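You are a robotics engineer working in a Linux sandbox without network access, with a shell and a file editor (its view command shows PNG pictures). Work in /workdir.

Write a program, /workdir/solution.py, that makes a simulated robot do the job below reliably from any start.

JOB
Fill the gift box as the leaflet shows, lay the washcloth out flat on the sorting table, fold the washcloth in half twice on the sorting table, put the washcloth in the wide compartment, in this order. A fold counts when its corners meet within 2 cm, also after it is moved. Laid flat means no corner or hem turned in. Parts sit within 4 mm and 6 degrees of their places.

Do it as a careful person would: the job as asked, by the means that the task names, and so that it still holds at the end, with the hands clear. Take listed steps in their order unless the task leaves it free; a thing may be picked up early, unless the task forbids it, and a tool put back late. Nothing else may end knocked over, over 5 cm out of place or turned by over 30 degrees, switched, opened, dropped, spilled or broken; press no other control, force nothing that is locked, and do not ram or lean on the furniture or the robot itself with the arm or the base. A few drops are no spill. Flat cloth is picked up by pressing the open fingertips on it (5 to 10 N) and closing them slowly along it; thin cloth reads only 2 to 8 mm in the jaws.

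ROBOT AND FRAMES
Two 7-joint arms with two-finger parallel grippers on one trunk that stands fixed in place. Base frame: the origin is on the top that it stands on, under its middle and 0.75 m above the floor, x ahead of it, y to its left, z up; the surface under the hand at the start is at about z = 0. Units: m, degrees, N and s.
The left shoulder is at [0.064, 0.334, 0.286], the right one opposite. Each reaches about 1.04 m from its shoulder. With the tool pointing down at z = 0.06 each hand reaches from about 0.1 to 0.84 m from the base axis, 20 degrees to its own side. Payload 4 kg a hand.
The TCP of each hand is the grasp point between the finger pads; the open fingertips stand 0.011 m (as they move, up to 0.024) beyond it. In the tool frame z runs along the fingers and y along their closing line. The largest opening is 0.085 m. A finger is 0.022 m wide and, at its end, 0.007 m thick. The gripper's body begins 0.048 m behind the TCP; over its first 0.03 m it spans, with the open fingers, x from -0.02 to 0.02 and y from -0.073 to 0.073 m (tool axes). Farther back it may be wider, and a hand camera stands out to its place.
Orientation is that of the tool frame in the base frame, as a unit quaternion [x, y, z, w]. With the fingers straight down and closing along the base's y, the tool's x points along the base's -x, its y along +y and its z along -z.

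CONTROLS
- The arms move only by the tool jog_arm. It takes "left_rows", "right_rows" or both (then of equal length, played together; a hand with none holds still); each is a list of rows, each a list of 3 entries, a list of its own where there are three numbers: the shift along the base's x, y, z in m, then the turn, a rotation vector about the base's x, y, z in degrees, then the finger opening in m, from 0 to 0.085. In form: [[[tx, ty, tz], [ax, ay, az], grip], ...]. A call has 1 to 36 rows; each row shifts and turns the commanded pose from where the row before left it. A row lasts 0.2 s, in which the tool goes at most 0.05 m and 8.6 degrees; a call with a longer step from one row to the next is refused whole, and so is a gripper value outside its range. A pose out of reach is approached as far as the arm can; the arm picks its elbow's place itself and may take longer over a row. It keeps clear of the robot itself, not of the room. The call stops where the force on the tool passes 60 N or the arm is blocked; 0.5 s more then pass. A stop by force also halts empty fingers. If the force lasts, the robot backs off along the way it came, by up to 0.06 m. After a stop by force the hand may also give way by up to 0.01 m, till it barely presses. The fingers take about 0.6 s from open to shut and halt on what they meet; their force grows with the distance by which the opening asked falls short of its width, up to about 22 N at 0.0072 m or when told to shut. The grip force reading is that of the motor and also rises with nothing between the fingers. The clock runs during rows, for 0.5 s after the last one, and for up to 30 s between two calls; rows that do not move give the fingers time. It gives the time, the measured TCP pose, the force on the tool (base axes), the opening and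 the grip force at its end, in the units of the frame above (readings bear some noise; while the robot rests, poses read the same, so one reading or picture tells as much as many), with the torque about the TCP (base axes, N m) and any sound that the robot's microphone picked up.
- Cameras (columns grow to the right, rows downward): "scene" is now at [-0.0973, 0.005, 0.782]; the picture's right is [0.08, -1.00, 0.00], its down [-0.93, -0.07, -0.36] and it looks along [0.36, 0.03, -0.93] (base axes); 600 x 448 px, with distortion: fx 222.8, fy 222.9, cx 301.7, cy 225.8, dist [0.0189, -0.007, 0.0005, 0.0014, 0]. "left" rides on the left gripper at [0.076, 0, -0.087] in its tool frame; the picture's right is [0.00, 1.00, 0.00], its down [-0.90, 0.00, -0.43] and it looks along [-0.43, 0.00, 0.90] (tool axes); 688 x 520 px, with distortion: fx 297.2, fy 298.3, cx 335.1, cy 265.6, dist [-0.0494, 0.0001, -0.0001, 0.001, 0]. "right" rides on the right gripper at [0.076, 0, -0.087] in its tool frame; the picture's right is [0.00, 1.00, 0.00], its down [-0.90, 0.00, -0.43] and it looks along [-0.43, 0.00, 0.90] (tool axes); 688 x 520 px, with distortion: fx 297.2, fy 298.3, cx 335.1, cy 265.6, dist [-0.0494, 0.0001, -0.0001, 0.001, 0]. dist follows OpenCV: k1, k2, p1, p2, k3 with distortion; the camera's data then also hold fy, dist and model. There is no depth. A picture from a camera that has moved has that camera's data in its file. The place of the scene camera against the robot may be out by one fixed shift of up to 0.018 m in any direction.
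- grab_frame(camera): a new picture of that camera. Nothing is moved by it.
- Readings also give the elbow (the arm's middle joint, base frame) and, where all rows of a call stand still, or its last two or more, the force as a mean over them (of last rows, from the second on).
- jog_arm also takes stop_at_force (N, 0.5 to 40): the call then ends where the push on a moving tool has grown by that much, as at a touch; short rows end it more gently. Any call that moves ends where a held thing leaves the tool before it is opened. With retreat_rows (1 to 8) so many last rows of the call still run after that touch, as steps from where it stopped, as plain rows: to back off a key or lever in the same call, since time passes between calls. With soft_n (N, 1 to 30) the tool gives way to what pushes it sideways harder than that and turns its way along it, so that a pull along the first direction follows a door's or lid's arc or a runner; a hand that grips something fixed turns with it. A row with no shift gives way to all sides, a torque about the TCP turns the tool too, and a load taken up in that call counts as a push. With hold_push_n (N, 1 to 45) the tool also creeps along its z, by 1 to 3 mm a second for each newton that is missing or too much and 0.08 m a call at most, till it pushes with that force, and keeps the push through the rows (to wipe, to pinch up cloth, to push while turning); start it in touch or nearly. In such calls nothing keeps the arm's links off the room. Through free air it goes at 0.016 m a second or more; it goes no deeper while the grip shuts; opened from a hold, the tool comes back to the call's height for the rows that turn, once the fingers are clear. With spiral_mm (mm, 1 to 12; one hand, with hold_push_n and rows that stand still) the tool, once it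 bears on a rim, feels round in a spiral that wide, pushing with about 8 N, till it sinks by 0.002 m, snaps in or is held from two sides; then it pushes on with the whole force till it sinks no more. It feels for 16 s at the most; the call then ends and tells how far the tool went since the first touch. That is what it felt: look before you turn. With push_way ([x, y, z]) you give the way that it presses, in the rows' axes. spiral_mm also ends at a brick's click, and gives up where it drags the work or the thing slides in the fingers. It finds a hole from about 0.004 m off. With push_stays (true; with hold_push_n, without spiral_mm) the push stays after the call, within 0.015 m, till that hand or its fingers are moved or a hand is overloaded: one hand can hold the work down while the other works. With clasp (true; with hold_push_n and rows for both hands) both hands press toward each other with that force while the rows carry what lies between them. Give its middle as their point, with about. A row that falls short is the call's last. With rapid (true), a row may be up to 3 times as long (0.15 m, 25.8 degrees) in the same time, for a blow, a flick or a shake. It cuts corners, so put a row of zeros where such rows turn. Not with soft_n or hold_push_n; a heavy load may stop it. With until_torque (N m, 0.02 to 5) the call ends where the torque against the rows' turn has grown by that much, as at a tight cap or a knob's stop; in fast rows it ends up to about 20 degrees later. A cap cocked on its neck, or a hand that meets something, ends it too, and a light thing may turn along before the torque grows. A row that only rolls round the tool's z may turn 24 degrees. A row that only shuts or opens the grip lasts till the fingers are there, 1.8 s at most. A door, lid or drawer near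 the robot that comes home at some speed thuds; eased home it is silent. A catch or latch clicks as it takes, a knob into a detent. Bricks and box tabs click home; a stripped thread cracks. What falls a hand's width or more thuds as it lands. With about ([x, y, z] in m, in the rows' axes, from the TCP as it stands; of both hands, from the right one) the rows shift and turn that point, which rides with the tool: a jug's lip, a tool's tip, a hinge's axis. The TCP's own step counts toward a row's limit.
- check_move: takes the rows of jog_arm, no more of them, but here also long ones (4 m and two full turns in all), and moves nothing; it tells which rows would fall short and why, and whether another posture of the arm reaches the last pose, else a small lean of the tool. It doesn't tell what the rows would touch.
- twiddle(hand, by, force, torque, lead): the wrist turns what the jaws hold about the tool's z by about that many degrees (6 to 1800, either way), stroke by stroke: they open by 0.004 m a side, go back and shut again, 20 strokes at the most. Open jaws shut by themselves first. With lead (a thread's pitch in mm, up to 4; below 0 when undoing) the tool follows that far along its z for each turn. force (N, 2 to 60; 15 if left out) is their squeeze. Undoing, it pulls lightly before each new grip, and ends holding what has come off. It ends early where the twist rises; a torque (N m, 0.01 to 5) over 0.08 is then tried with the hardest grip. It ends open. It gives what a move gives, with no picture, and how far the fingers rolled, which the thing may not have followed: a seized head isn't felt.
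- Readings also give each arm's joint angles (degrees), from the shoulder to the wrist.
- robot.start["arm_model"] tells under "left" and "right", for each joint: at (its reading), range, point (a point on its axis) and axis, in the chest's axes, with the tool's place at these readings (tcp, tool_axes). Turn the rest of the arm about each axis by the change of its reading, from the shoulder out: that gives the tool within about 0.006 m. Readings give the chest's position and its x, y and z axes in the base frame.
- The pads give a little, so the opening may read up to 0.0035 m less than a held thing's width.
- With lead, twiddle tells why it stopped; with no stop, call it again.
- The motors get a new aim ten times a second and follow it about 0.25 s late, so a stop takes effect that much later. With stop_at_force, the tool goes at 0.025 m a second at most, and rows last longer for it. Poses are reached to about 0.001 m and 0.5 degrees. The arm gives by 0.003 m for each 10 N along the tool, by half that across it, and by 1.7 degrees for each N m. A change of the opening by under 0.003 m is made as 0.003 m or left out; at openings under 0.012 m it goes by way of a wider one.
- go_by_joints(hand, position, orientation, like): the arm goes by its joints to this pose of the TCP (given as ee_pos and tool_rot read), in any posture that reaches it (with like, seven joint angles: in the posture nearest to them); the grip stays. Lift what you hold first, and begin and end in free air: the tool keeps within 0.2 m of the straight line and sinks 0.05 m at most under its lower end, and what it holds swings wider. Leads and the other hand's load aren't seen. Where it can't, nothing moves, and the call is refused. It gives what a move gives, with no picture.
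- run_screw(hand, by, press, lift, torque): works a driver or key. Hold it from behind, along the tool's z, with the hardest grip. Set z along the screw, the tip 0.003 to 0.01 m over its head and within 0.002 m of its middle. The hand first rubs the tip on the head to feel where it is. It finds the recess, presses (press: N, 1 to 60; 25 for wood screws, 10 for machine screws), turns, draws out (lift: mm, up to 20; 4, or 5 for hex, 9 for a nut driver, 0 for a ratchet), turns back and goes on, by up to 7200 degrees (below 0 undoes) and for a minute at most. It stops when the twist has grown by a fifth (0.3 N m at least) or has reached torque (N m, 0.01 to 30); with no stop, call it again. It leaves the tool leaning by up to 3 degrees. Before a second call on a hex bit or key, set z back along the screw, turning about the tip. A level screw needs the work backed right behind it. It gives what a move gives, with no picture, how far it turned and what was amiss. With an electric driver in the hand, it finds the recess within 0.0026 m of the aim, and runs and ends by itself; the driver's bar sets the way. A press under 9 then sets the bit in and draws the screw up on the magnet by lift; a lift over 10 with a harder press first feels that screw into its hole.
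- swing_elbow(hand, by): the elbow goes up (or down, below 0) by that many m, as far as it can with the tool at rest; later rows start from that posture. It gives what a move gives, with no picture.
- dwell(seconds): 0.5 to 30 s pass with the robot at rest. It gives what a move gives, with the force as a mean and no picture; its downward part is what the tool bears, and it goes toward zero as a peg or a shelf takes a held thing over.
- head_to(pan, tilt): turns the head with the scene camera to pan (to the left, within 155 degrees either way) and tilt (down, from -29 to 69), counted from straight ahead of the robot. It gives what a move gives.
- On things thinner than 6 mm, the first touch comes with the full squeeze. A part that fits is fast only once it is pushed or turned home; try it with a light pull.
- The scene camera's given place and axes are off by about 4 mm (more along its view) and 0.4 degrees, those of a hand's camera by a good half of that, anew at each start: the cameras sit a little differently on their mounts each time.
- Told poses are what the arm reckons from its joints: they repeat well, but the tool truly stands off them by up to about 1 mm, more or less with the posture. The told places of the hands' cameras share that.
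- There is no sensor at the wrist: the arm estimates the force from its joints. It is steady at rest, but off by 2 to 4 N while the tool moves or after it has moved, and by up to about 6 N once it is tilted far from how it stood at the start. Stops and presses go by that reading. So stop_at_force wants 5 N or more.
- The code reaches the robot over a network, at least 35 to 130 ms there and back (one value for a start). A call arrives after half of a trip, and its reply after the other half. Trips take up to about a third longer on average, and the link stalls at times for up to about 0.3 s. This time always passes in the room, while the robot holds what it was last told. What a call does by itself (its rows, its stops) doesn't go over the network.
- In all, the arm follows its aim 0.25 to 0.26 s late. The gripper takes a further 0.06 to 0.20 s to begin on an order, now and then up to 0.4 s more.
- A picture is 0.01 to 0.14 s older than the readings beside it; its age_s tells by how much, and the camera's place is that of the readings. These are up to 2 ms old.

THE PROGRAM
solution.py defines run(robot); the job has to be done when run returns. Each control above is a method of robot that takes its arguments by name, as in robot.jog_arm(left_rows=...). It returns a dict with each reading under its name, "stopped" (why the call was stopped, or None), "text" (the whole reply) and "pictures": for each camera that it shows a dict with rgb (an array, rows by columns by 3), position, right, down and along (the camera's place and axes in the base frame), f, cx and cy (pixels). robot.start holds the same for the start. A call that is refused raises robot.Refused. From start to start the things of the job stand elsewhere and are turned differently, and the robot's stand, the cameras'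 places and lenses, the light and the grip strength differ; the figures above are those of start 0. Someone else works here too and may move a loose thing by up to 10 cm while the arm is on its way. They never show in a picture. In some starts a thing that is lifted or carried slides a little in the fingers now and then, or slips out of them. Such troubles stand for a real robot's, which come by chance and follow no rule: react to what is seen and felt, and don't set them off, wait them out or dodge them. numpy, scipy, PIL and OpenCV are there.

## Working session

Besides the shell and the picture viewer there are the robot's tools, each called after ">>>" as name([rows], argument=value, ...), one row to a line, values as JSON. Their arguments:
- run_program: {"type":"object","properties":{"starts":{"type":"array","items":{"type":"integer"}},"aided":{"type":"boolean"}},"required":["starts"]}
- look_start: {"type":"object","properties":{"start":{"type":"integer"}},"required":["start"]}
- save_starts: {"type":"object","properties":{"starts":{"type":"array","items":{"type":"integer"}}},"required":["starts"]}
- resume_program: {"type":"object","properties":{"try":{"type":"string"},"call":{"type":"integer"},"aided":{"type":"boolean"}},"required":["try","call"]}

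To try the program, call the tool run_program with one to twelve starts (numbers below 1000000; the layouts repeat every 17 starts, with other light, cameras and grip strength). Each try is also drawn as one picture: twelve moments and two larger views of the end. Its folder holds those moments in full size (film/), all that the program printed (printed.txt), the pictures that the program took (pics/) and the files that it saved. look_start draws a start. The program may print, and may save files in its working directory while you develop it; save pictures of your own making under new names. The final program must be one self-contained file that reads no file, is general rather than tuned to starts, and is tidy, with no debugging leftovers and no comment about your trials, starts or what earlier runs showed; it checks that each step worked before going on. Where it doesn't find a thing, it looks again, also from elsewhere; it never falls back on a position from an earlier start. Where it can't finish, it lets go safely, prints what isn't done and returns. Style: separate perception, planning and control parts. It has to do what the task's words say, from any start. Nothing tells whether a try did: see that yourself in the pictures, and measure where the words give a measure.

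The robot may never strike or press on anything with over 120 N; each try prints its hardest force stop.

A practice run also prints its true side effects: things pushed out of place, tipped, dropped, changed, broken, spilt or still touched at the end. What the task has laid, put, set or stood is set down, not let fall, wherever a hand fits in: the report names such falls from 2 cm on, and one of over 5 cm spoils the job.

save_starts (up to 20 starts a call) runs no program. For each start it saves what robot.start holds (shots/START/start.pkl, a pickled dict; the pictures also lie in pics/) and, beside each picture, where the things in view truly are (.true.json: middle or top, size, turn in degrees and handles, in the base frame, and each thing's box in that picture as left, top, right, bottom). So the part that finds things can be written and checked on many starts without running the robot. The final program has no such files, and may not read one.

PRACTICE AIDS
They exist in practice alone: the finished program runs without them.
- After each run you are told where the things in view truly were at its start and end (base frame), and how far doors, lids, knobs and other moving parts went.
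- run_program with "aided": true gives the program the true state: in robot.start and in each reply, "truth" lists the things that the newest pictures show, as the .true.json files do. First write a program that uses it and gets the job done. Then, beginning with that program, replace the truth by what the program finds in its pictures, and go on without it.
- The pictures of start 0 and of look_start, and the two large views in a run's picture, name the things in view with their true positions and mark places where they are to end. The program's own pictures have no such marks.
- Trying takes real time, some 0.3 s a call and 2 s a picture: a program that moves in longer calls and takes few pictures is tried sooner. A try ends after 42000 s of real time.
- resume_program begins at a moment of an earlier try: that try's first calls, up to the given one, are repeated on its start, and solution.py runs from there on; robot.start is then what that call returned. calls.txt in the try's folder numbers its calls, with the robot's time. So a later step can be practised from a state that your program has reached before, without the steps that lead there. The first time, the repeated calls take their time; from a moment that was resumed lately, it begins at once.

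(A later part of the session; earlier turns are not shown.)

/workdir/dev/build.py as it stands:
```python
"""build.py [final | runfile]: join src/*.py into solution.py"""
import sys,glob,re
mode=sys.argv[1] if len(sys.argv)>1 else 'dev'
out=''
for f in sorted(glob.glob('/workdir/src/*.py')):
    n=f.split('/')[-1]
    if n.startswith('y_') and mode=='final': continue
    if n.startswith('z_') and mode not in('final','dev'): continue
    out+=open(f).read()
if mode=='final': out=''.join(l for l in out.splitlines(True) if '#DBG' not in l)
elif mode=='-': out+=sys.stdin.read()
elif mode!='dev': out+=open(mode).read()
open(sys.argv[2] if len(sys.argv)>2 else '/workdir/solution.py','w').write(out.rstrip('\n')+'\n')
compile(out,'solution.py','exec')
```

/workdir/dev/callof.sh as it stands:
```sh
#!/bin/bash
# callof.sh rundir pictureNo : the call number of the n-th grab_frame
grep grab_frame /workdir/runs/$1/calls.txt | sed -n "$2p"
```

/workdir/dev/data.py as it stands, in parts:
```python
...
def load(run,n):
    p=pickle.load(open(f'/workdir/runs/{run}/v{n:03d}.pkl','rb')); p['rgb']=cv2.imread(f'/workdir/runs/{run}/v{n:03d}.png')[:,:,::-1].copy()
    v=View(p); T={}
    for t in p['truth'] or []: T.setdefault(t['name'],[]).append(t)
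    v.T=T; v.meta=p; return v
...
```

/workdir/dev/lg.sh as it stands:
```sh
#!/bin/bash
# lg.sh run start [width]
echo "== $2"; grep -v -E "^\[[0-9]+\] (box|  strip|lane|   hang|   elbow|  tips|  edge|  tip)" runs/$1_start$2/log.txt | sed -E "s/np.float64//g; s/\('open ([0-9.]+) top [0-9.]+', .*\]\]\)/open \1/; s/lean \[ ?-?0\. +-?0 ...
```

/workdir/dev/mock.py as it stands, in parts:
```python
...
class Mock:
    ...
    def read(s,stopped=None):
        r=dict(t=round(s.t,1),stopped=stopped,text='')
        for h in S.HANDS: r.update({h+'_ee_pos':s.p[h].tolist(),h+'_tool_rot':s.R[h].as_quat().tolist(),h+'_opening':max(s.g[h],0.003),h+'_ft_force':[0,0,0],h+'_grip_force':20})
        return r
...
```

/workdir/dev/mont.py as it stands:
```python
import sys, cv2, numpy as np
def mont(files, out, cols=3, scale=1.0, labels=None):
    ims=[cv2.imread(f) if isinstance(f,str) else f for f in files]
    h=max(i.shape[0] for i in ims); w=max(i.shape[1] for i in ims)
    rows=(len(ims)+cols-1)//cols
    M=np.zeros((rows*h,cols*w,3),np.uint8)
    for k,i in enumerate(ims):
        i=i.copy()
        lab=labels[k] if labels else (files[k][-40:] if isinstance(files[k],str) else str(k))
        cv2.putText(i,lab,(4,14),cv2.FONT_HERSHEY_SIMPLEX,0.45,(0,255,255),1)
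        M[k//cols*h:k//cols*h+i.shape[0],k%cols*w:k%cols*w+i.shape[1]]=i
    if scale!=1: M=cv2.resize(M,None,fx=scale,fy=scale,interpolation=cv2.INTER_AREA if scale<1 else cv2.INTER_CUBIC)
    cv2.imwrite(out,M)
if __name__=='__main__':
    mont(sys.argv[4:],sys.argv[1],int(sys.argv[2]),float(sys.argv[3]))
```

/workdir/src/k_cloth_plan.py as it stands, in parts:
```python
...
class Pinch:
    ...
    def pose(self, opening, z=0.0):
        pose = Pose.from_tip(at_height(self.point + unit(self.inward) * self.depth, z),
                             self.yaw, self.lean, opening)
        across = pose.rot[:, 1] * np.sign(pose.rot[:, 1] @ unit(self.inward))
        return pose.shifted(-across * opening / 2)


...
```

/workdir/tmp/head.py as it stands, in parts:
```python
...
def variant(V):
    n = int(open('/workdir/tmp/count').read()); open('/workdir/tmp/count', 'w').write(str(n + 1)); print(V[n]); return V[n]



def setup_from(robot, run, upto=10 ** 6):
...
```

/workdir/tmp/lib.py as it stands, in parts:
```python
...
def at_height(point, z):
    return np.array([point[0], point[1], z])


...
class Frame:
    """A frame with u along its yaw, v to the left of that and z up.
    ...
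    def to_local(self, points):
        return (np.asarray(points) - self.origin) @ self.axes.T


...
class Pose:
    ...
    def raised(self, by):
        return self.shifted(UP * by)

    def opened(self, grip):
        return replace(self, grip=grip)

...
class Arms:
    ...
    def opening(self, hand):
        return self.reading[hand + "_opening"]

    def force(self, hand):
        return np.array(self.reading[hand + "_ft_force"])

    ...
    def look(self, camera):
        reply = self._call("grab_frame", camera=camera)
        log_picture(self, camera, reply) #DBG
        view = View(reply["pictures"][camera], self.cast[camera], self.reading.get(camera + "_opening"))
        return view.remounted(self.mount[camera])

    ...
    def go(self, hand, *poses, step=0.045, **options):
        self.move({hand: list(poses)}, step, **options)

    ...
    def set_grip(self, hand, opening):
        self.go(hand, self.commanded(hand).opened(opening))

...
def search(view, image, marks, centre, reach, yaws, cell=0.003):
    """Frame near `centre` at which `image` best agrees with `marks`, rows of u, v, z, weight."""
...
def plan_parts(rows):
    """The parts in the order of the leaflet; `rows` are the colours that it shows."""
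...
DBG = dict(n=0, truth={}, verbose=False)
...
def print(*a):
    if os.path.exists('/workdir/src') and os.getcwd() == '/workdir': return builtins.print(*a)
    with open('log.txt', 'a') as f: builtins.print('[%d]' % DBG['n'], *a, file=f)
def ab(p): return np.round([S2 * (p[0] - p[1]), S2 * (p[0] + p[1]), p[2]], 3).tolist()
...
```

View /workdir/tmp/m.jpg

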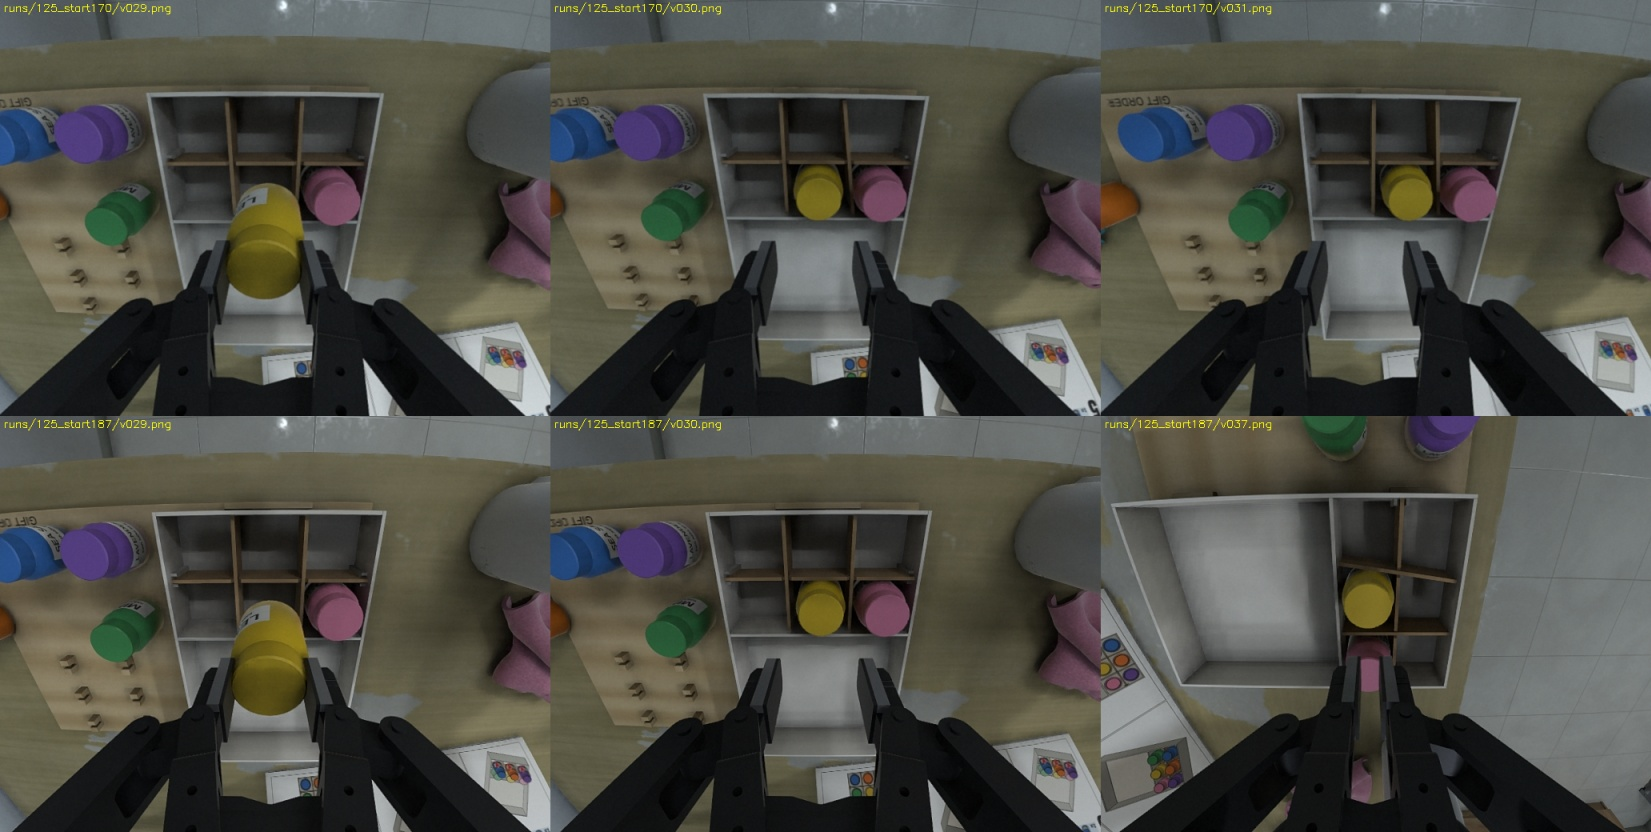

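```bash
cd /workdir; cat > tmp/joff.py <<'E'
exec(open('/workdir/dev/data.py').read())
import builtins,re,sys; print=builtins.print
parts=plan_parts([["pink", "yellow", "green"], ["purple", "orange", "blue"]])
pics=[]
for d in sorted(sum((glob.glob('runs/%s_*'%r) for r in sys.argv[1:]),[])):
    T={}; L=open(d+'/log.txt').read(); m=re.search(r'\[(\d+)\] BOX DONE',L)
    if not m: continue
    pics.append(d+'/v%03d.png'%int(m.group(1))); off={}
    for f in sorted(glob.glob(d+'/v*.pkl'))[int(m.group(1))-2:]:
        S={t['name']:t for t in pickle.load(open(f,'rb'))['truth'] or []}
        if 'gift box' not in S: continue
        B=S['gift box']; box=Frame(at_height(B['centre'],0),B['yaw'])
        for p in parts[3:]:
            if p.name in S: off[p.name]=(box.to_local(S[p.name]['centre'])[:2]-p.place[:2])*1e3
    print(d[5:],' '.join('%+.0f,%+.0f'%tuple(off[p.name]) for p in parts[3:]),'max %.1f'%max(np.linalg.norm(o) for o in off.values()))
ims=[cv2.convertScaleAbs(cv2.imread(p)[20:300,140:540],alpha=1.6) for p in pics[-12:]]
cv2.imwrite('tmp/m.jpg',np.vstack([np.hstack(ims[k:k+4]) for k in (0,4,8)]))
E
python3 tmp/joff.py 113 118 125
```

```text
113_start152 +1,-0 -1,-0 -1,-0 -0,+1 -5,+0 -1,-0 max 5.0
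113_start153 -1,+1 -0,-0 -0,+1 -2,+1 -3,+1 -2,+0 max 3.0
113_start154 -1,-1 -1,-0 +0,-0 -1,+0 -0,+1 +0,-2 max 1.8
113_start155 -1,-1 +1,-1 -0,-1 -0,-0 +0,-0 -0,+0 max 1.4
113_start157 -0,-0 -1,+1 +0,-0 +0,+0 -1,+0 +1,-1 max 1.6
113_start158 +0,+1 -1,-0 -0,-1 +0,+0 +1,+0 +2,-2 max 2.6
113_start159 -1,+1 -0,-0 +0,+1 +0,+0 -0,-0 -1,+1 max 1.5
113_start160 -0,-0 -0,-1 -1,-0 -1,+0 -2,+0 +0,-2 max 2.2
113_start161 -0,-0 -0,-0 -0,-1 -0,+1 -3,-0 +0,-2 max 2.9
113_start162 -0,-0 -0,+3 -1,-1 -1,+0 -2,+0 -1,-0 max 2.8
113_start163 -0,-0 -0,-0 -1,-0 -0,-0 -0,-0 +0,-2 max 1.8
118_start165 -3,+1 -1,+1 +0,-0 +0,+0 -1,-0 +2,-2 max 2.7
118_start166 -0,-0 -3,-0 -0,-1 +0,+0 -1,-0 +1,-1 max 2.8
118_start167 +1,-0 -1,+3 -0,-1 -0,+1 -1,+1 +1,-1 max 3.2
118_start168 +0,-1 -0,-1 -0,-1 +0,+0 +2,+0 +3,-2 max 3.8
118_start169 +1,-1 +1,-1 -0,-1 +0,-1 -1,+0 +0,-0 max 1.7
118_start171 +0,+1 -1,+1 -0,+1 -0,+1 +2,+2 +1,-1 max 2.8
118_start172 +0,-1 -1,+1 +1,-1 +0,+0 -2,+0 +2,-0 max 2.2
118_start173 +0,-1 -2,-2 -2,+1 -2,-0 -1,-0 +3,-1 max 3.0
118_start174 +0,+1 +1,+1 -1,-0 +0,+0 -1,-0 +0,-0 max 1.5
118_start175 +1,+1 +1,-0 -1,-0 -0,+1 -0,+1 -0,+0 max 1.7
125_start170 -1,+1 -3,-1 -0,-1 -1,+0 -1,+2 +1,-2 max 3.2
125_start178 -0,-0 +1,-1 -0,-1 +0,-1 +3,-0 +2,-2 max 2.9
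125_start179 +0,+1 +1,+1 -1,-0 -0,-0 -0,-0 -1,-0 max 1.0
125_start180 -1,+1 -2,-1 +0,-0 -0,-0 -1,+0 +2,-2 max 2.6
125_start181 -3,-1 -1,-1 -0,-1 -0,-0 -2,-1 +2,-2 max 2.7
125_start182 +1,+1 -0,+1 +0,-0 +0,+0 -0,+1 +1,+0 max 1.7
125_start183 +1,-0 +2,+1 -0,-1 -1,+0 -3,+1 +0,-0 max 3.0
125_start184 -1,+1 -0,+3 +1,+2 +0,+0 +2,+0 +0,-0 max 2.8
125_start185 -1,-1 -3,-0 -1,-1 -0,-0 +1,+1 +2,-2 max 2.8
125_start186 -0,-0 -1,+1 -0,-1 -1,+0 -1,-1 -2,+0 max 1.7
125_start187 +0,-1 -1,-0 +0,-0 -0,+1 -3,-2 -0,+0 max 3.3
125_start188 -0,-0 -1,-1 -0,-1 -0,-0 +1,-0 +1,-2 max 2.7
```

View /workdir/tmp/m.jpg

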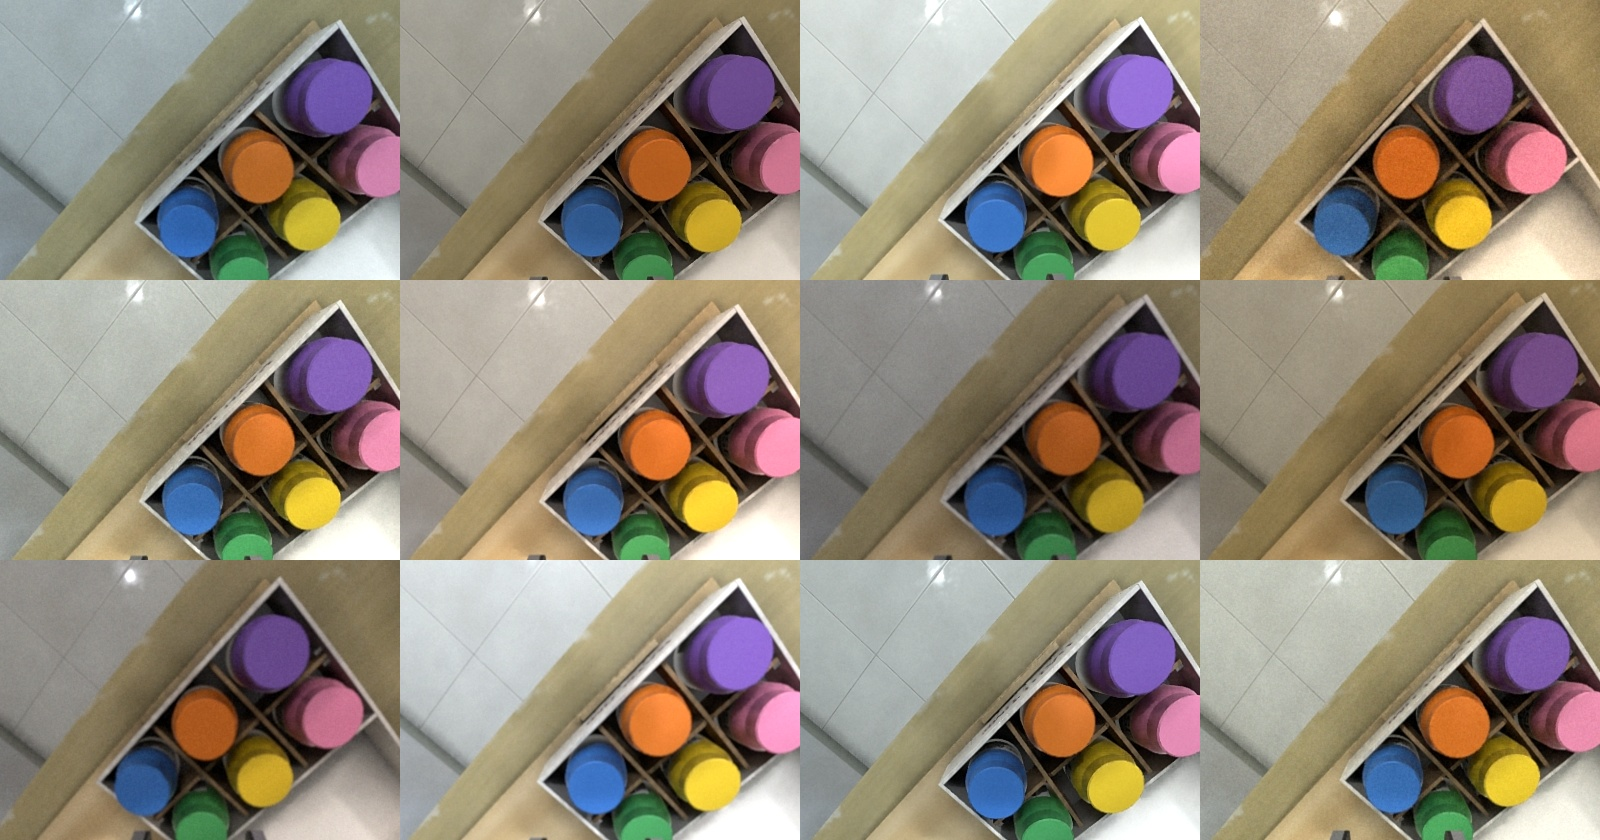

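```bash
cd /workdir; dev/lg.sh 113 152 120 | sed -n '/orange jar t/,/BOX DONE/p' | grep -v -E " (box|lid|trim|gripped)"; python3 - <<'E'
import glob,re,numpy as np
R={}
for f in sorted(glob.glob('/workdir/runs/11[38]_*/log.txt')+glob.glob('/workdir/runs/125*/log.txt')):
    L=open(f).read()
    for m in re.finditer(r'grasp (\w+) jar Grasp\(along=0.0, depth=\S+ lean=(\S+),.*?yaws (\S+) (\S+) .*?above \[(.*?)\] y0.0 t(\d+).*?seat (\S+).*?end off \[(.*?)\].*?placed \[(.*?)\][^\n]*?(True|False) (\[.*?\]|None)',L,re.S):
        if 'another try' in m.group(0) or m.group(11)=='None': continue
        a=np.array(eval('['+m.group(5)+']')); e=np.array(m.group(8).split(),float); p=np.array(eval('['+m.group(9)+']')); s=np.array(m.group(11)[1:-1].split(),float)
        R.setdefault((m.group(1),m.group(2),int(m.group(4))),[]).append(np.r_[a[:2],e[:2],p[:2],(p-a-e)[:2],(s-p)[:2]])
np.set_printoptions(precision=1,suppress=True,linewidth=200)
print('above, endoff, placed, release shift, seen-true')
for k,v in sorted(R.items()):
    v=np.array(v)
    if len(v)>2: print(k,len(v),v.mean(0),v.std(0))
E
```

```text
[47] orange jar t 277.0
[49] grasp orange jar Grasp(along=0.0, depth=0.016, lean=0, width=0.037, wide=0.0544) yaws 45 45 room 0.0120 0.0066
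[51] above [-0.2, 0.1, -0.7] y0.0 t0/0.3@193 op 0.0376
[51] seat 0.0002 0 0 [-0.8 -1.3 0.8] False
[51] end off [-0.3 0.3 0.2] -0.04
[52] placed [-3.3, -0.6, -0.5] y0.0 t0/0.0@45 True [-2.5 0.6 0. ]
[52] blue jar t 304.3
[54] grasp blue jar Grasp(along=0.0, depth=0.016, lean=0, width=0.037, wide=0.0544) yaws -0 -0 room 0.0120 0.0057
[56] above [0.1, 0.0, -2.0] y0.0 t0/0.2@-0 op 0.0376
[56] seat 0.0016 0 0 [ 0.8 -2.2 -0.5] True
[56] end off [ 0.1 -0.3 1.6] 0.03
[57] placed [-0.3, -1.0, -0.5] y0.0 t0/0.0@45 True [-0.8 0.6 0. ]
[57] BOX DONE 329.9
above, endoff, placed, release shift, seen-true
('blue', '0', 0) 31 [ 0.1  0.  -0.  -0.1  1.4 -0.6  1.3 -0.5 -0.3  0.1] [0.5 0.5 0.4 0.4 1.2 0.6 1.3 0.8 0.7 1.1]
('green', '0', -30) 4 [-0.  -0.2 -0.1  0.1 -0.5  0.2 -0.4  0.4 -0.1 -0.2] [0.9 0.1 0.5 0.2 1.4 0.6 0.6 0.4 0.6 0.9]
('green', '0', 315) 24 [ 0.1  0.  -0.1  0.1  0.3  0.2  0.2  0.1 -0.9 -1. ] [0.6 0.4 0.4 0.3 0.5 0.7 0.5 0.7 0.5 0.6]
('orange', '0', 45) 22 [ 0.   0.3 -0.3  0.1 -0.1  0.3  0.1 -0.1  0.1 -0.1] [0.5 1.  0.5 0.4 1.6 1.2 1.4 0.7 1.1 0.9]
('orange', '0', 225) 7 [-0.2  0.2  0.1  0.1  0.4  0.4  0.4  0.1 -0.4 -0.1] [0.3 0.4 0.4 0.3 1.4 0.4 1.7 0.4 0.5 0.5]
('pink', '-8', 270) 21 [-0.3  0.2 -0.1  0.  -0.2 -0.   0.1 -0.3 -0.5 -0.2] [0.6 0.5 0.6 0.2 0.9 0.7 0.7 0.7 0.6 0.7]
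('pink', '-8', 285) 5 [ 0.9 -0.4 -0.3 -0.1  1.  -0.7  0.4 -0.2 -1.2 -0. ] [0.9 0.5 0.5 0.3 0.9 0.6 0.5 0.6 0.6 0.7]
('pink', '8', 105) 3 [ 0.2  0.1 -0.2  0.4 -0.1  0.7 -0.1  0.2 -0.3 -1.1] [0.4 0.4 0.5 0.1 0.8 0.4 0.1 0.5 0.  0.2]
('purple', '-12', 15) 25 [ 0.   0.3 -0.3 -0.1 -0.   0.3  0.3  0.2  0.3 -0.4] [0.5 0.5 0.4 0.3 0.6 0.5 0.5 0.5 0.6 0.7]
('yellow', '0', 45) 24 [-0.1 -0.1 -0.1 -0.1 -0.5  0.  -0.3  0.1 -0.7 -0.8] [0.6 1.  0.5 0.4 1.8 1.2 1.4 0.6 0.9 0.7]
('yellow', '0', 46) 3 [-0.7  0.   0.3 -0.1 -0.9  0.3 -0.5  0.3 -1.  -0.6] [0.3 1.6 0.2 0.2 1.4 1.7 1.1 0.7 0.7 0.2]
('yellow', '0', 225) 8 [-0.2  0.1 -0.3 -0.  -0.7  0.2 -0.2  0.1 -0.6 -0.1] [0.3 0.9 0.5 0.3 1.4 1.2 1.5 0.3 0.4 0.5]
```

```bash
cd /workdir; n=$(dev/callof.sh 125_start183 44 | cut -d' ' -f1); sed -n "$n,$((n+7))p" runs/125_start183/calls.txt | tr '\n' ';'; cat > tmp/r32.py <<'E'

def run(robot):
    run, name, V = variant(eval(open('/workdir/tmp/jobs').read()))
    arms, room, w = setup_from(robot, run, 44)
    def show(tag):
        arms.look("right"); t = DBG['truth'][name][0]
        print(tag, ab(t['centre']), t['tilt'], [s['yaw'] for s in DBG['truth']['short strip']], np.round(np.array(ab(arms.pose("right").p * 1e3)), 1), arms.opening("right"), arms.force("right"))
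    try:
        arms.grip["right"] = 0.0
        show('held')
        p = arms.pose("right")
        for k, (op, steps) in enumerate(V):
            for group in steps:
                arms.go("right", *[p.opened(op).raised(z) for z in group]); show('  %s %s' % (op, group))
            arms.go("right", p.opened(0.05).raised(0.04), p.opened(0.05).raised(0.025)); arms.go("right", p.opened(0.05).raised(0.002), step=0.006); arms.set_grip("right", 0.0)
            arms.go("right", p.raised(0.006)); arms.go("right", p, step=0.003); show('held')
    except Exception:
        import traceback; print('CRASH', traceback.format_exc()[-400:])
E
echo 0 > tmp/count; echo '[("125_start183","orange jar",[(0.042,[[0],[0.01],[0.025],[0.09]]),(0.042,[[0,0.01,0.025,0.09]]),(0.042,[[0],[0.01,0.025,0.09]]),(0.042,[[0,0.01,0.025,0.09]]),(0.046,[[0,0.01,0.025,0.09]]),(0.046,[[0,0.01,0.025,0.09]]),(0.042,[[0,0,0.005,0.01,0.015,0.02,0.03,0.09]]),(0.042,[[0,0,0.005,0.01,0.015,0.02,0.03,0.09]])])]' > tmp/jobs; cat tmp/head.py tmp/r32.py | python3 dev/build.py -
```

```text
161 265.4 s grab_frame;162 266.4 s jog_arm;163 267.3 s jog_arm;164 268.0 s jog_arm;165 270.7 s jog_arm;166 272.6 s jog_arm;167 272.6 s grab_frame;168 275.1 s jog_arm;
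```

>>> resume_program(try="125_start183", call=165, aided=true)

```text
start 183: the program ran to its end; ended at 336 s after 73 calls; force stops 0; side effects: gift jar orange is still touched; picture: runs/126_start183/film.png
truly, at the start (base frame, m): long strip middle [0.566, -0.481, 0.028], turned -45.0 degrees; short strip middle [0.495, -0.551, 0.028], turned -45.0 degrees; short strip middle [0.531, -0.516, 0.028], turned -45.0 degrees; pink jar middle [0.453, -0.597, 0.04], turned -7.0 degrees; yellow jar middle [0.463, -0.733, 0.04], turned 175.0 degrees; green jar middle [0.4, -0.544, 0.04], turned -32.0 degrees; purple jar middle [0.347, -0.598, 0.04], turned -107.0 degrees; orange jar middle [0.507, -0.65, 0.04], turned 18.0 degrees; blue jar middle [0.4, -0.651, 0.04], turned -82.0 degrees; washcloth middle [0.051, -0.156, 0.02], its own corners [[0.089, -0.192, 0.003], [0.041, -0.083, 0.004], [-0.072, -0.096, 0.009], [0.063, -0.267, 0.003]], 34% lying open; sorting table top [0.362, -0.189, 0.0], turned -45.0 degrees; wide compartment top [0.365, -0.381, 0.01], turned -45.0 degrees; gift leaflet middle [0.384, -0.025, 0.133], turned -39.0 degrees; gift board middle [0.407, -0.498, 0.01], turned -45.0 degrees; gift box middle [0.328, -0.419, 0.031], turned -45.0 degrees
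truly, at the end (base frame, m): long strip middle [0.266, -0.482, 0.03], turned -45.0 degrees; short strip middle [0.246, -0.461, 0.03], turned -138.0 degrees; short strip middle [0.287, -0.503, 0.03], turned -135.0 degrees; pink jar middle [0.245, -0.423, 0.043], turned -8.0 degrees; yellow jar middle [0.286, -0.464, 0.043], turned 172.0 degrees; green jar middle [0.325, -0.504, 0.043], turned -32.0 degrees; purple jar middle [0.206, -0.459, 0.043], turned -107.0 degrees; orange jar middle [0.248, -0.498, 0.043], turned 14.0 degrees; blue jar middle [0.4, -0.651, 0.04], turned -82.0 degrees; washcloth middle [0.051, -0.156, 0.02], its own corners [[0.089, -0.192, 0.003], [0.041, -0.083, 0.004], [-0.072, -0.096, 0.009], [0.063, -0.267, 0.003]], 34% lying open; sorting table top [0.362, -0.189, 0.0], turned -45.0 degrees; wide compartment top [0.366, -0.382, 0.01], turned -45.0 degrees; gift box middle [0.328, -0.42, 0.031], turned -45.0 degrees; gift board middle [0.407, -0.498, 0.01], turned -45.0 degrees; gift leaflet middle [0.384, -0.025, 0.133], turned -39.0 degrees
```

```bash
cd /workdir; cat $(ls -d runs/*/ | tail -1)/log.txt | sed 's/np.float64//g' | cut -c1-200 | tail -n +3
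```

```text
[1] held [0.528, -0.179, 0.044] 0 [-135.0, -135.0] [ 528.3 -178.8   81.7] 0.0375 [ 0.8 -0.7  0.7]
[2]   0.042 [0] [0.526, -0.18, 0.043] 0 [-138.0, -135.0] [ 528.6 -178.9   81.8] 0.042 [ 1.4 -0.7  1.5]
[3]   0.042 [0.01] [0.527, -0.179, 0.043] 0 [-138.0, -135.0] [ 528.6 -178.    92.3] 0.042 [ 0.3 -0.1  1.9]
[4]   0.042 [0.025] [0.527, -0.179, 0.043] 0 [-138.0, -135.0] [ 527.6 -179.1  107.7] 0.042 [1.2 0.1 1.8]
[5]   0.042 [0.09] [0.527, -0.179, 0.043] 0 [-138.0, -135.0] [ 529.5 -178.5  171.3] 0.042 [0.  0.2 1. ]
[6] held [0.527, -0.179, 0.043] 0 [-138.0, -135.0] [ 527.4 -179.    83.5] 0.0375 [0.7 0.6 8.2]
[7]   0.042 [0, 0.01, 0.025, 0.09] [0.527, -0.179, 0.043] 0 [-138.0, -135.0] [ 529.2 -178.3  169.9] 0.0417 [2.  0.2 0.2]
[8] held [0.528, -0.179, 0.043] 0 [-138.0, -135.0] [ 528.4 -179.2   83.4] 0.0375 [-1.  -0.3  6.7]
[9]   0.042 [0] [0.528, -0.179, 0.043] 0 [-138.0, -135.0] [ 527.6 -178.5   80.2] 0.0417 [-0.1 -0.2  2.5]
[10]   0.042 [0.01, 0.025, 0.09] [0.528, -0.179, 0.043] 0 [-138.0, -135.0] [ 528.8 -178.9  171.8] 0.0417 [0.2 0.  0.8]
[11] held [0.529, -0.178, 0.043] 0 [-138.0, -135.0] [ 528.7 -179.3   83.5] 0.0375 [-0.5  1.6  8.8]
[12]   0.042 [0, 0.01, 0.025, 0.09] [0.529, -0.178, 0.043] 0 [-138.0, -135.0] [ 528.  -178.5  170. ] 0.0417 [-0.1  0.2  1.1]
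[13] held [0.529, -0.178, 0.043] 0 [-138.0, -135.0] [ 529.3 -178.8   82.8] 0.0375 [-0.7  1.   7.7]
[14]   0.046 [0, 0.01, 0.025, 0.09] [0.529, -0.178, 0.043] 0 [-138.0, -135.0] [ 527.4 -178.7  170.2] 0.0468 [ 1.9  0.9 -0.4]
[15] held [0.529, -0.18, 0.044] 0 [-138.0, -135.0] [ 529.5 -179.2   84. ] 0.0375 [0.3 1.  7.6]
[16]   0.046 [0, 0.01, 0.025, 0.09] [0.529, -0.18, 0.043] 0 [-138.0, -135.0] [ 527.4 -178.3  170.6] 0.0468 [0.6 1.8 1. ]
[17] held [0.528, -0.177, 0.043] 0 [-138.0, -135.0] [ 528.8 -178.    83.9] 0.0375 [0.  1.  8.1]
[18]   0.042 [0, 0, 0.005, 0.01, 0.015, 0.02, 0.03, 0.09] [0.528, -0.177, 0.043] 0 [-138.0, -135.0] [ 528.2 -179.6  169. ] 0.0423 [0.  0.8 0.6]
[19] held [0.528, -0.177, 0.043] 0 [-138.0, -135.0] [ 527.9 -178.3   84. ] 0.0375 [-0.9 -0.4  7.5]
[20]   0.042 [0, 0, 0.005, 0.01, 0.015, 0.02, 0.03, 0.09] [0.528, -0.177, 0.043] 0 [-138.0, -135.0] [ 528.5 -179.   169.6] 0.0423 [0.3 0.6 1.6]
[21] held [0.528, -0.177, 0.043] 0 [-138.0, -135.0] [ 528.1 -178.4   83.8] 0.0375 [-0.4 -0.1  7.9]
```

```bash
cd /workdir; wc -l src/*.py; cat src/o_box_job.py
```

```text
    44 src/a_head.py
   158 src/b_geometry.py
   197 src/c_control.py
   115 src/d_view.py
   151 src/e_shapes.py
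   189 src/f_parts.py
   194 src/h_cloth_seen.py
   166 src/j_room.py
   178 src/k_box_plan.py
   364 src/k_cloth_plan.py
   133 src/n_worker.py
   241 src/o_box_job.py
   417 src/p_cloth_job.py
    78 src/y_debug.py
    19 src/z_main.py
  2644 total
# ======================================================================================
# The job: the gift box
# ======================================================================================

class BoxWork(Worker):
    """The right hand puts the parts into the box one by one."""

    # Where to look for parts and with which yaw, in the box's frame. Strips are seen at a slant.
    JAR_VANTAGES = ((0.22, -0.02, 90), (0.25, 0.08, 270), (0.05, -0.05, 90), (0.35, -0.1, 90))
    STRIP_VANTAGES = ((0.21, 0.15, 270), (0.22, -0.1, 90), (0.1, 0.05, 180), (0.3, 0.05, 0))

    def __init__(self, arms, room):
        super().__init__(arms, room)
        self.placed = []

    def note_jars(self, view):
        """Keep track of the jars that are still to be packed."""
        jars = self.room.jars
        for colour in COLOURS.keys() - {part.colour for part in self.placed}:
            known = jars[colour].origin if colour in jars else self.room.box.at(0.22, -0.07)
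            for place in sorted(spot_jars(view, colour), key=lambda place: span(place, known)):
                lid = span(place, known) < 0.3 and (outline_jar([view], colour, place)
                                                    or outline_jar([view], colour, place, lying=True))
                if lid and lid_shows(view, colour, lid):
                    jars[colour] = lid
                    break

    def look_around(self, vantage=JAR_VANTAGES[0]):
        """A picture of the parts from high above."""
        u, v, turn = vantage
        box = self.room.box
        view = self.look_at("right", box.at(u, v), 0.36, [box.yaw + turn, box.yaw + turn + 180])
        self.note_jars(view)
        return view

    def find_strip(self, part):
        """Measure a strip from beside its middle, where both ends show alike."""
        for vantage in self.STRIP_VANTAGES:
            view, box = self.look_around(vantage), self.room.box
            strip = spot_strip(view, part.length, box.at(0.16, 0.03), 0.2, box, 0.45)
            print("  rough", strip and true_part(part, strip), DBG["strip_fit"].pieces) #DBG
            if strip is None:
                continue
            nearer = math.copysign(1, strip.to_local(view.position)[1])
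            for side in (nearer, -nearer):
                view = self.look_at("right", strip.at(0, side * 0.045), 0.14, [strip.yaw - side * 90])
                close = spot_strip(view, part.length, strip.origin, 0.024, box, 0.7)
                print("  fine", close and true_part(part, close), DBG["strip_fit"].pieces) #DBG
                if close:
                    return close
        raise Failed(f"the {part.name} is not in sight")

    def find_jar(self, colour):
        """Measure a jar's lid from two sides."""
        for vantage in (None, *self.JAR_VANTAGES):
            if vantage:
                self.look_around(vantage)
            if colour not in self.room.jars:
                continue
            views, place = [], self.room.jars[colour].at(0, 0, -0.01)
            for turn in (90, 180):
                yaws = [self.room.box.yaw + turn + half for half in (0, 180)]
                views.append(self.look_from("right", plan_hover(self.room, at_height(place, 0.073), yaws)))
                lid = fit_lid(views, colour, outline_jar(views, colour, place))
                print("  lid", lid and (true_part(Part(colour + " jar", 0, colour=colour), lid), DBG["lid_fit"].pieces)) #DBG
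                place = lid.origin if lid else place
            if lid and lid.tilt < 5:
                return fit_lid(views, colour, Frame(lid.origin, 0.0), (0.01, 0.01, 0.005, 0, 0, 0)) or lid
            lid = outline_jar(views, colour, place, lying=True) or lid
            print("  lying?", lid and true_part(Part(colour + " jar", 0, colour=colour), lid), DBG.get("share")) #DBG
            if lid:
                return lid
        raise Failed(f"the {colour} jar is not in sight")

    def stand_up(self, lid):
        """Take a jar that has fallen over by its body and set it down on the board; returns where."""
        arms = self.arms
        for grasp, poses, end in plan_rightings(self.room, lid):
            above = poses[0].opened(grasp.wide).raised(0.09)
            if arms.can_follow({"right": [above.raised(0.06), *poses]}):
                print("  righting", grasp, [(ab(p.tip), round(p.yaw), ab(p.lean)) for p in (poses[0], poses[-1])], end.tilt) #DBG
                break
        else:
            raise Failed("it has fallen over where the hand does not get at it")
        self.travel("right", above.raised(0.06))
        arms.go("right", above.raised(-0.045))
        arms.probe({"right": above.raised(-0.09)}, force=8.0)
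        arms.set_grip("right", 0.0)
        print("  gripped", arms.opening("right"), arms.pose("right").p - poses[0].p) #DBG
        if abs(arms.opening("right") - grasp.width) > 0.004:
            raise Failed("it is not in the fingers")
        arms.go("right", *poses[1:-1], step=0.025)
        arms.probe({"right": poses[-1].raised(-0.01)}, force=7.0)
        print("  down", arms.pose("right").p - poses[-1].p) #DBG
        self.let_go(grasp.wide)
        return end

    def get_jar_ready(self, colour):
        for _ in range(4):
            lid = self.find_jar(colour)
            del self.room.jars[colour]
            if lid.tilt < 60:
                return lid
            self.room.jars[colour] = self.stand_up(lid)
        raise Failed("it does not stay upright")

    def take(self, part, grasp, start):
        """Grip the part; returns the grasp as it came out."""
        arms = self.arms
        pose = grasp.pose(start, grasp.wide)
        self.travel("right", pose.shifted(start.axes[2] * 0.06))
        if part.colour and not lid_shows(arms.look("right"), part.colour, start):
            raise Failed("it has been moved")
        arms.go("right", pose.shifted(start.axes[2] * 0.03))
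        if arms.probe({"right": pose}, force=8.0):
            raise Failed("something is in the fingers' way")
        arms.set_grip("right", 0.0)
        print("  gripped", arms.opening("right"), arms.force("right")) #DBG
        self.check_held(part)
        return grasp.as_taken(start, arms.pose("right"))

    def holds(self, part):
        return self.arms.grip["right"] == 0 and -0.0016 < self.arms.opening("right") - part.width < 0.003

    def check_held(self, part):
        if not self.holds(part):
            raise Failed("it is not in the fingers")

    def seat(self, part, grasp, end):
        """Lower the part till it stands; where it catches, try a little to the side."""
        arms = self.arms
        for along, across in JAR_OFFSETS if part.colour else STRIP_OFFSETS:
            seat = grasp.pose(end.moved((along, across, 0)))
            if along or across:
                above = arms.pose("right").p[2] - seat.p[2] + 0.005
                arms.go("right", arms.commanded("right").raised(0.005), seat.raised(above))
            arms.creep("right", [seat], 18.0 if part.length == LONG_STRIP else 7.0, 0.02 if part.colour else 0.0018)
            self.check_held(part)
            print("  seat %.4f" % (arms.pose("right").p[2] - seat.p[2]), along, across, arms.force("right"), bool(arms.reading["stopped"])) #DBG
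            if arms.pose("right").p[2] - seat.p[2] < 0.01:
                return
        if part.length:
            # A wedged strip would lift the box; let loose for a moment, it comes free or drops home.
            arms.set_grip("right", grasp.loose)
            arms.set_grip("right", 0.0)
            if not self.holds(part):
                return
        raise Failed("it does not go in")

    def let_go(self, opening):
        loose = self.arms.commanded("right").opened(opening)
        self.arms.go("right", loose, loose.raised(0.01), loose.raised(0.025), loose.raised(0.09))

    def carry(self, part, grasp, start, end):
        poses = plan_carry(grasp, part, start, end)
        self.arms.go("right", *poses[:2], step=0.025)
        self.arms.go("right", *poses[2:], step=0.035)
        self.check_held(part)

    def set_in(self, part, grasp, end):
        arms = self.arms
        turn = round((end.yaw - part.goal(self.room.box).yaw) / 15) * 15
        self.follow_box(arms.look("right"))
        print("  above", true_in_hand(part, grasp, end, arms)) #DBG
        end = part.goal(self.room.box).moved((0, 0, 0), turn)
        dip, level = plan_entry(grasp, part, end)
        arms.go("right", dip[0].raised(0.016), dip[0].raised(0.008), step=0.02)
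        caught = arms.creep("right", dip, force=7.0)
        if level and (caught or arms.creep("right", level, force=14.0)):
            arms.look("right"); print("  caught", caught, true_in_hand(part, grasp, end, arms)) #DBG
            raise Failed("it catches on the rim")
        arms.trim("right")
        self.seat(part, grasp, end)
        print("   end off", np.round(ab((arms.pose("right").p - grasp.pose(end).p) * 1e3), 1), "%.2f" % (arms.pose("right").yaw - grasp.pose(end).yaw)) #DBG
        self.let_go(grasp.loose)

    def check_place(self, part):
        """Look at the part from where the hand has drawn back to, and from two more places."""
        above = self.arms.commanded("right")
        for side in (0, 1, -1) if part.colour else (1, -1):
            if side:
                self.arms.go("right", plan_aside(above, self.room.box, side))
            view = self.arms.look("right")
            self.follow_box(view)
            goal = part.goal(self.room.box)
            stands = jar_stands(view, part.colour, goal) if part.colour else strip_stands(view, part.length, goal)
            print("  placed", true_part(part, goal), stands, DBG["stands"]) #DBG
            if stands:
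                return
        raise Failed("it does not stand in its place")

    def hand_back(self, part, grasp, start):
        """Stand a part that sits askew in the fingers down, to take it anew: a strip in its
        holder, a jar in the wide compartment."""
        arms = self.arms
        if part.colour:
            start = Frame(self.room.box.at(0, WIDE_MIDDLE, BOX_FLOOR + part.height), start.yaw)
        pose, over = arms.commanded("right"), plan_carry(grasp, part, start, start)[-1]
        arms.go("right", pose.raised(over.p[2] - pose.p[2]), over, over.raised(-0.04), step=0.03)
        arms.probe({"right": grasp.pose(start)}, force=7.0)
        arms.look("right"); print("  handed back", arms.pose("right").p[2] - grasp.pose(start).p[2], true_in_hand(part, grasp, start, arms)) #DBG
        self.let_go(grasp.loose)

    def back_off(self):
        """Open the fingers a little and draw them straight out."""
        pose = self.arms.pose("right")
        pose = pose.opened(max(pose.grip, min(self.arms.opening("right") + 0.01, WIDE_OPEN)))
        with suppress(Stopped):
            self.arms.go("right", pose, pose.raised(max(0.0, 0.16 - pose.p[2])), step=0.025)

    def pack(self, part):
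        seen = self.get_jar_ready(part.colour) if part.colour else self.find_strip(part)
        grasp, start, end = plan_grasp(self.room, part, seen, part.goal(self.room.box))
        grasp, box = self.take(part, grasp, start), self.room.box
        try:
            self.carry(part, grasp, start, end)
            self.set_in(part, grasp, end)
        except Failed:
            if self.holds(part):
                self.hand_back(part, grasp, start.carried(box, self.room.box))
            raise
        self.room.note_packed(part)
        self.check_place(part)
        self.placed.append(part)

    def fill(self, parts):
        self.park("left")
        for part in parts:
            print(part.name, "t", self.arms.reading["t"]) #DBG
            for _ in range(5):
                try:
                    self.pack(part)
                    break
                except Failed as trouble:
                    print(f"The {part.name} needs another try: {trouble}")
                    self.back_off()
                    self.arms.look("right"); print("   truth", [(ab(t["centre"]), t["yaw"] + 45, t["tilt"]) for t in DBG["truth"].get(part.name)]) #DBG
            else:
                raise Failed(f"the {part.name} is not in the box")
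```

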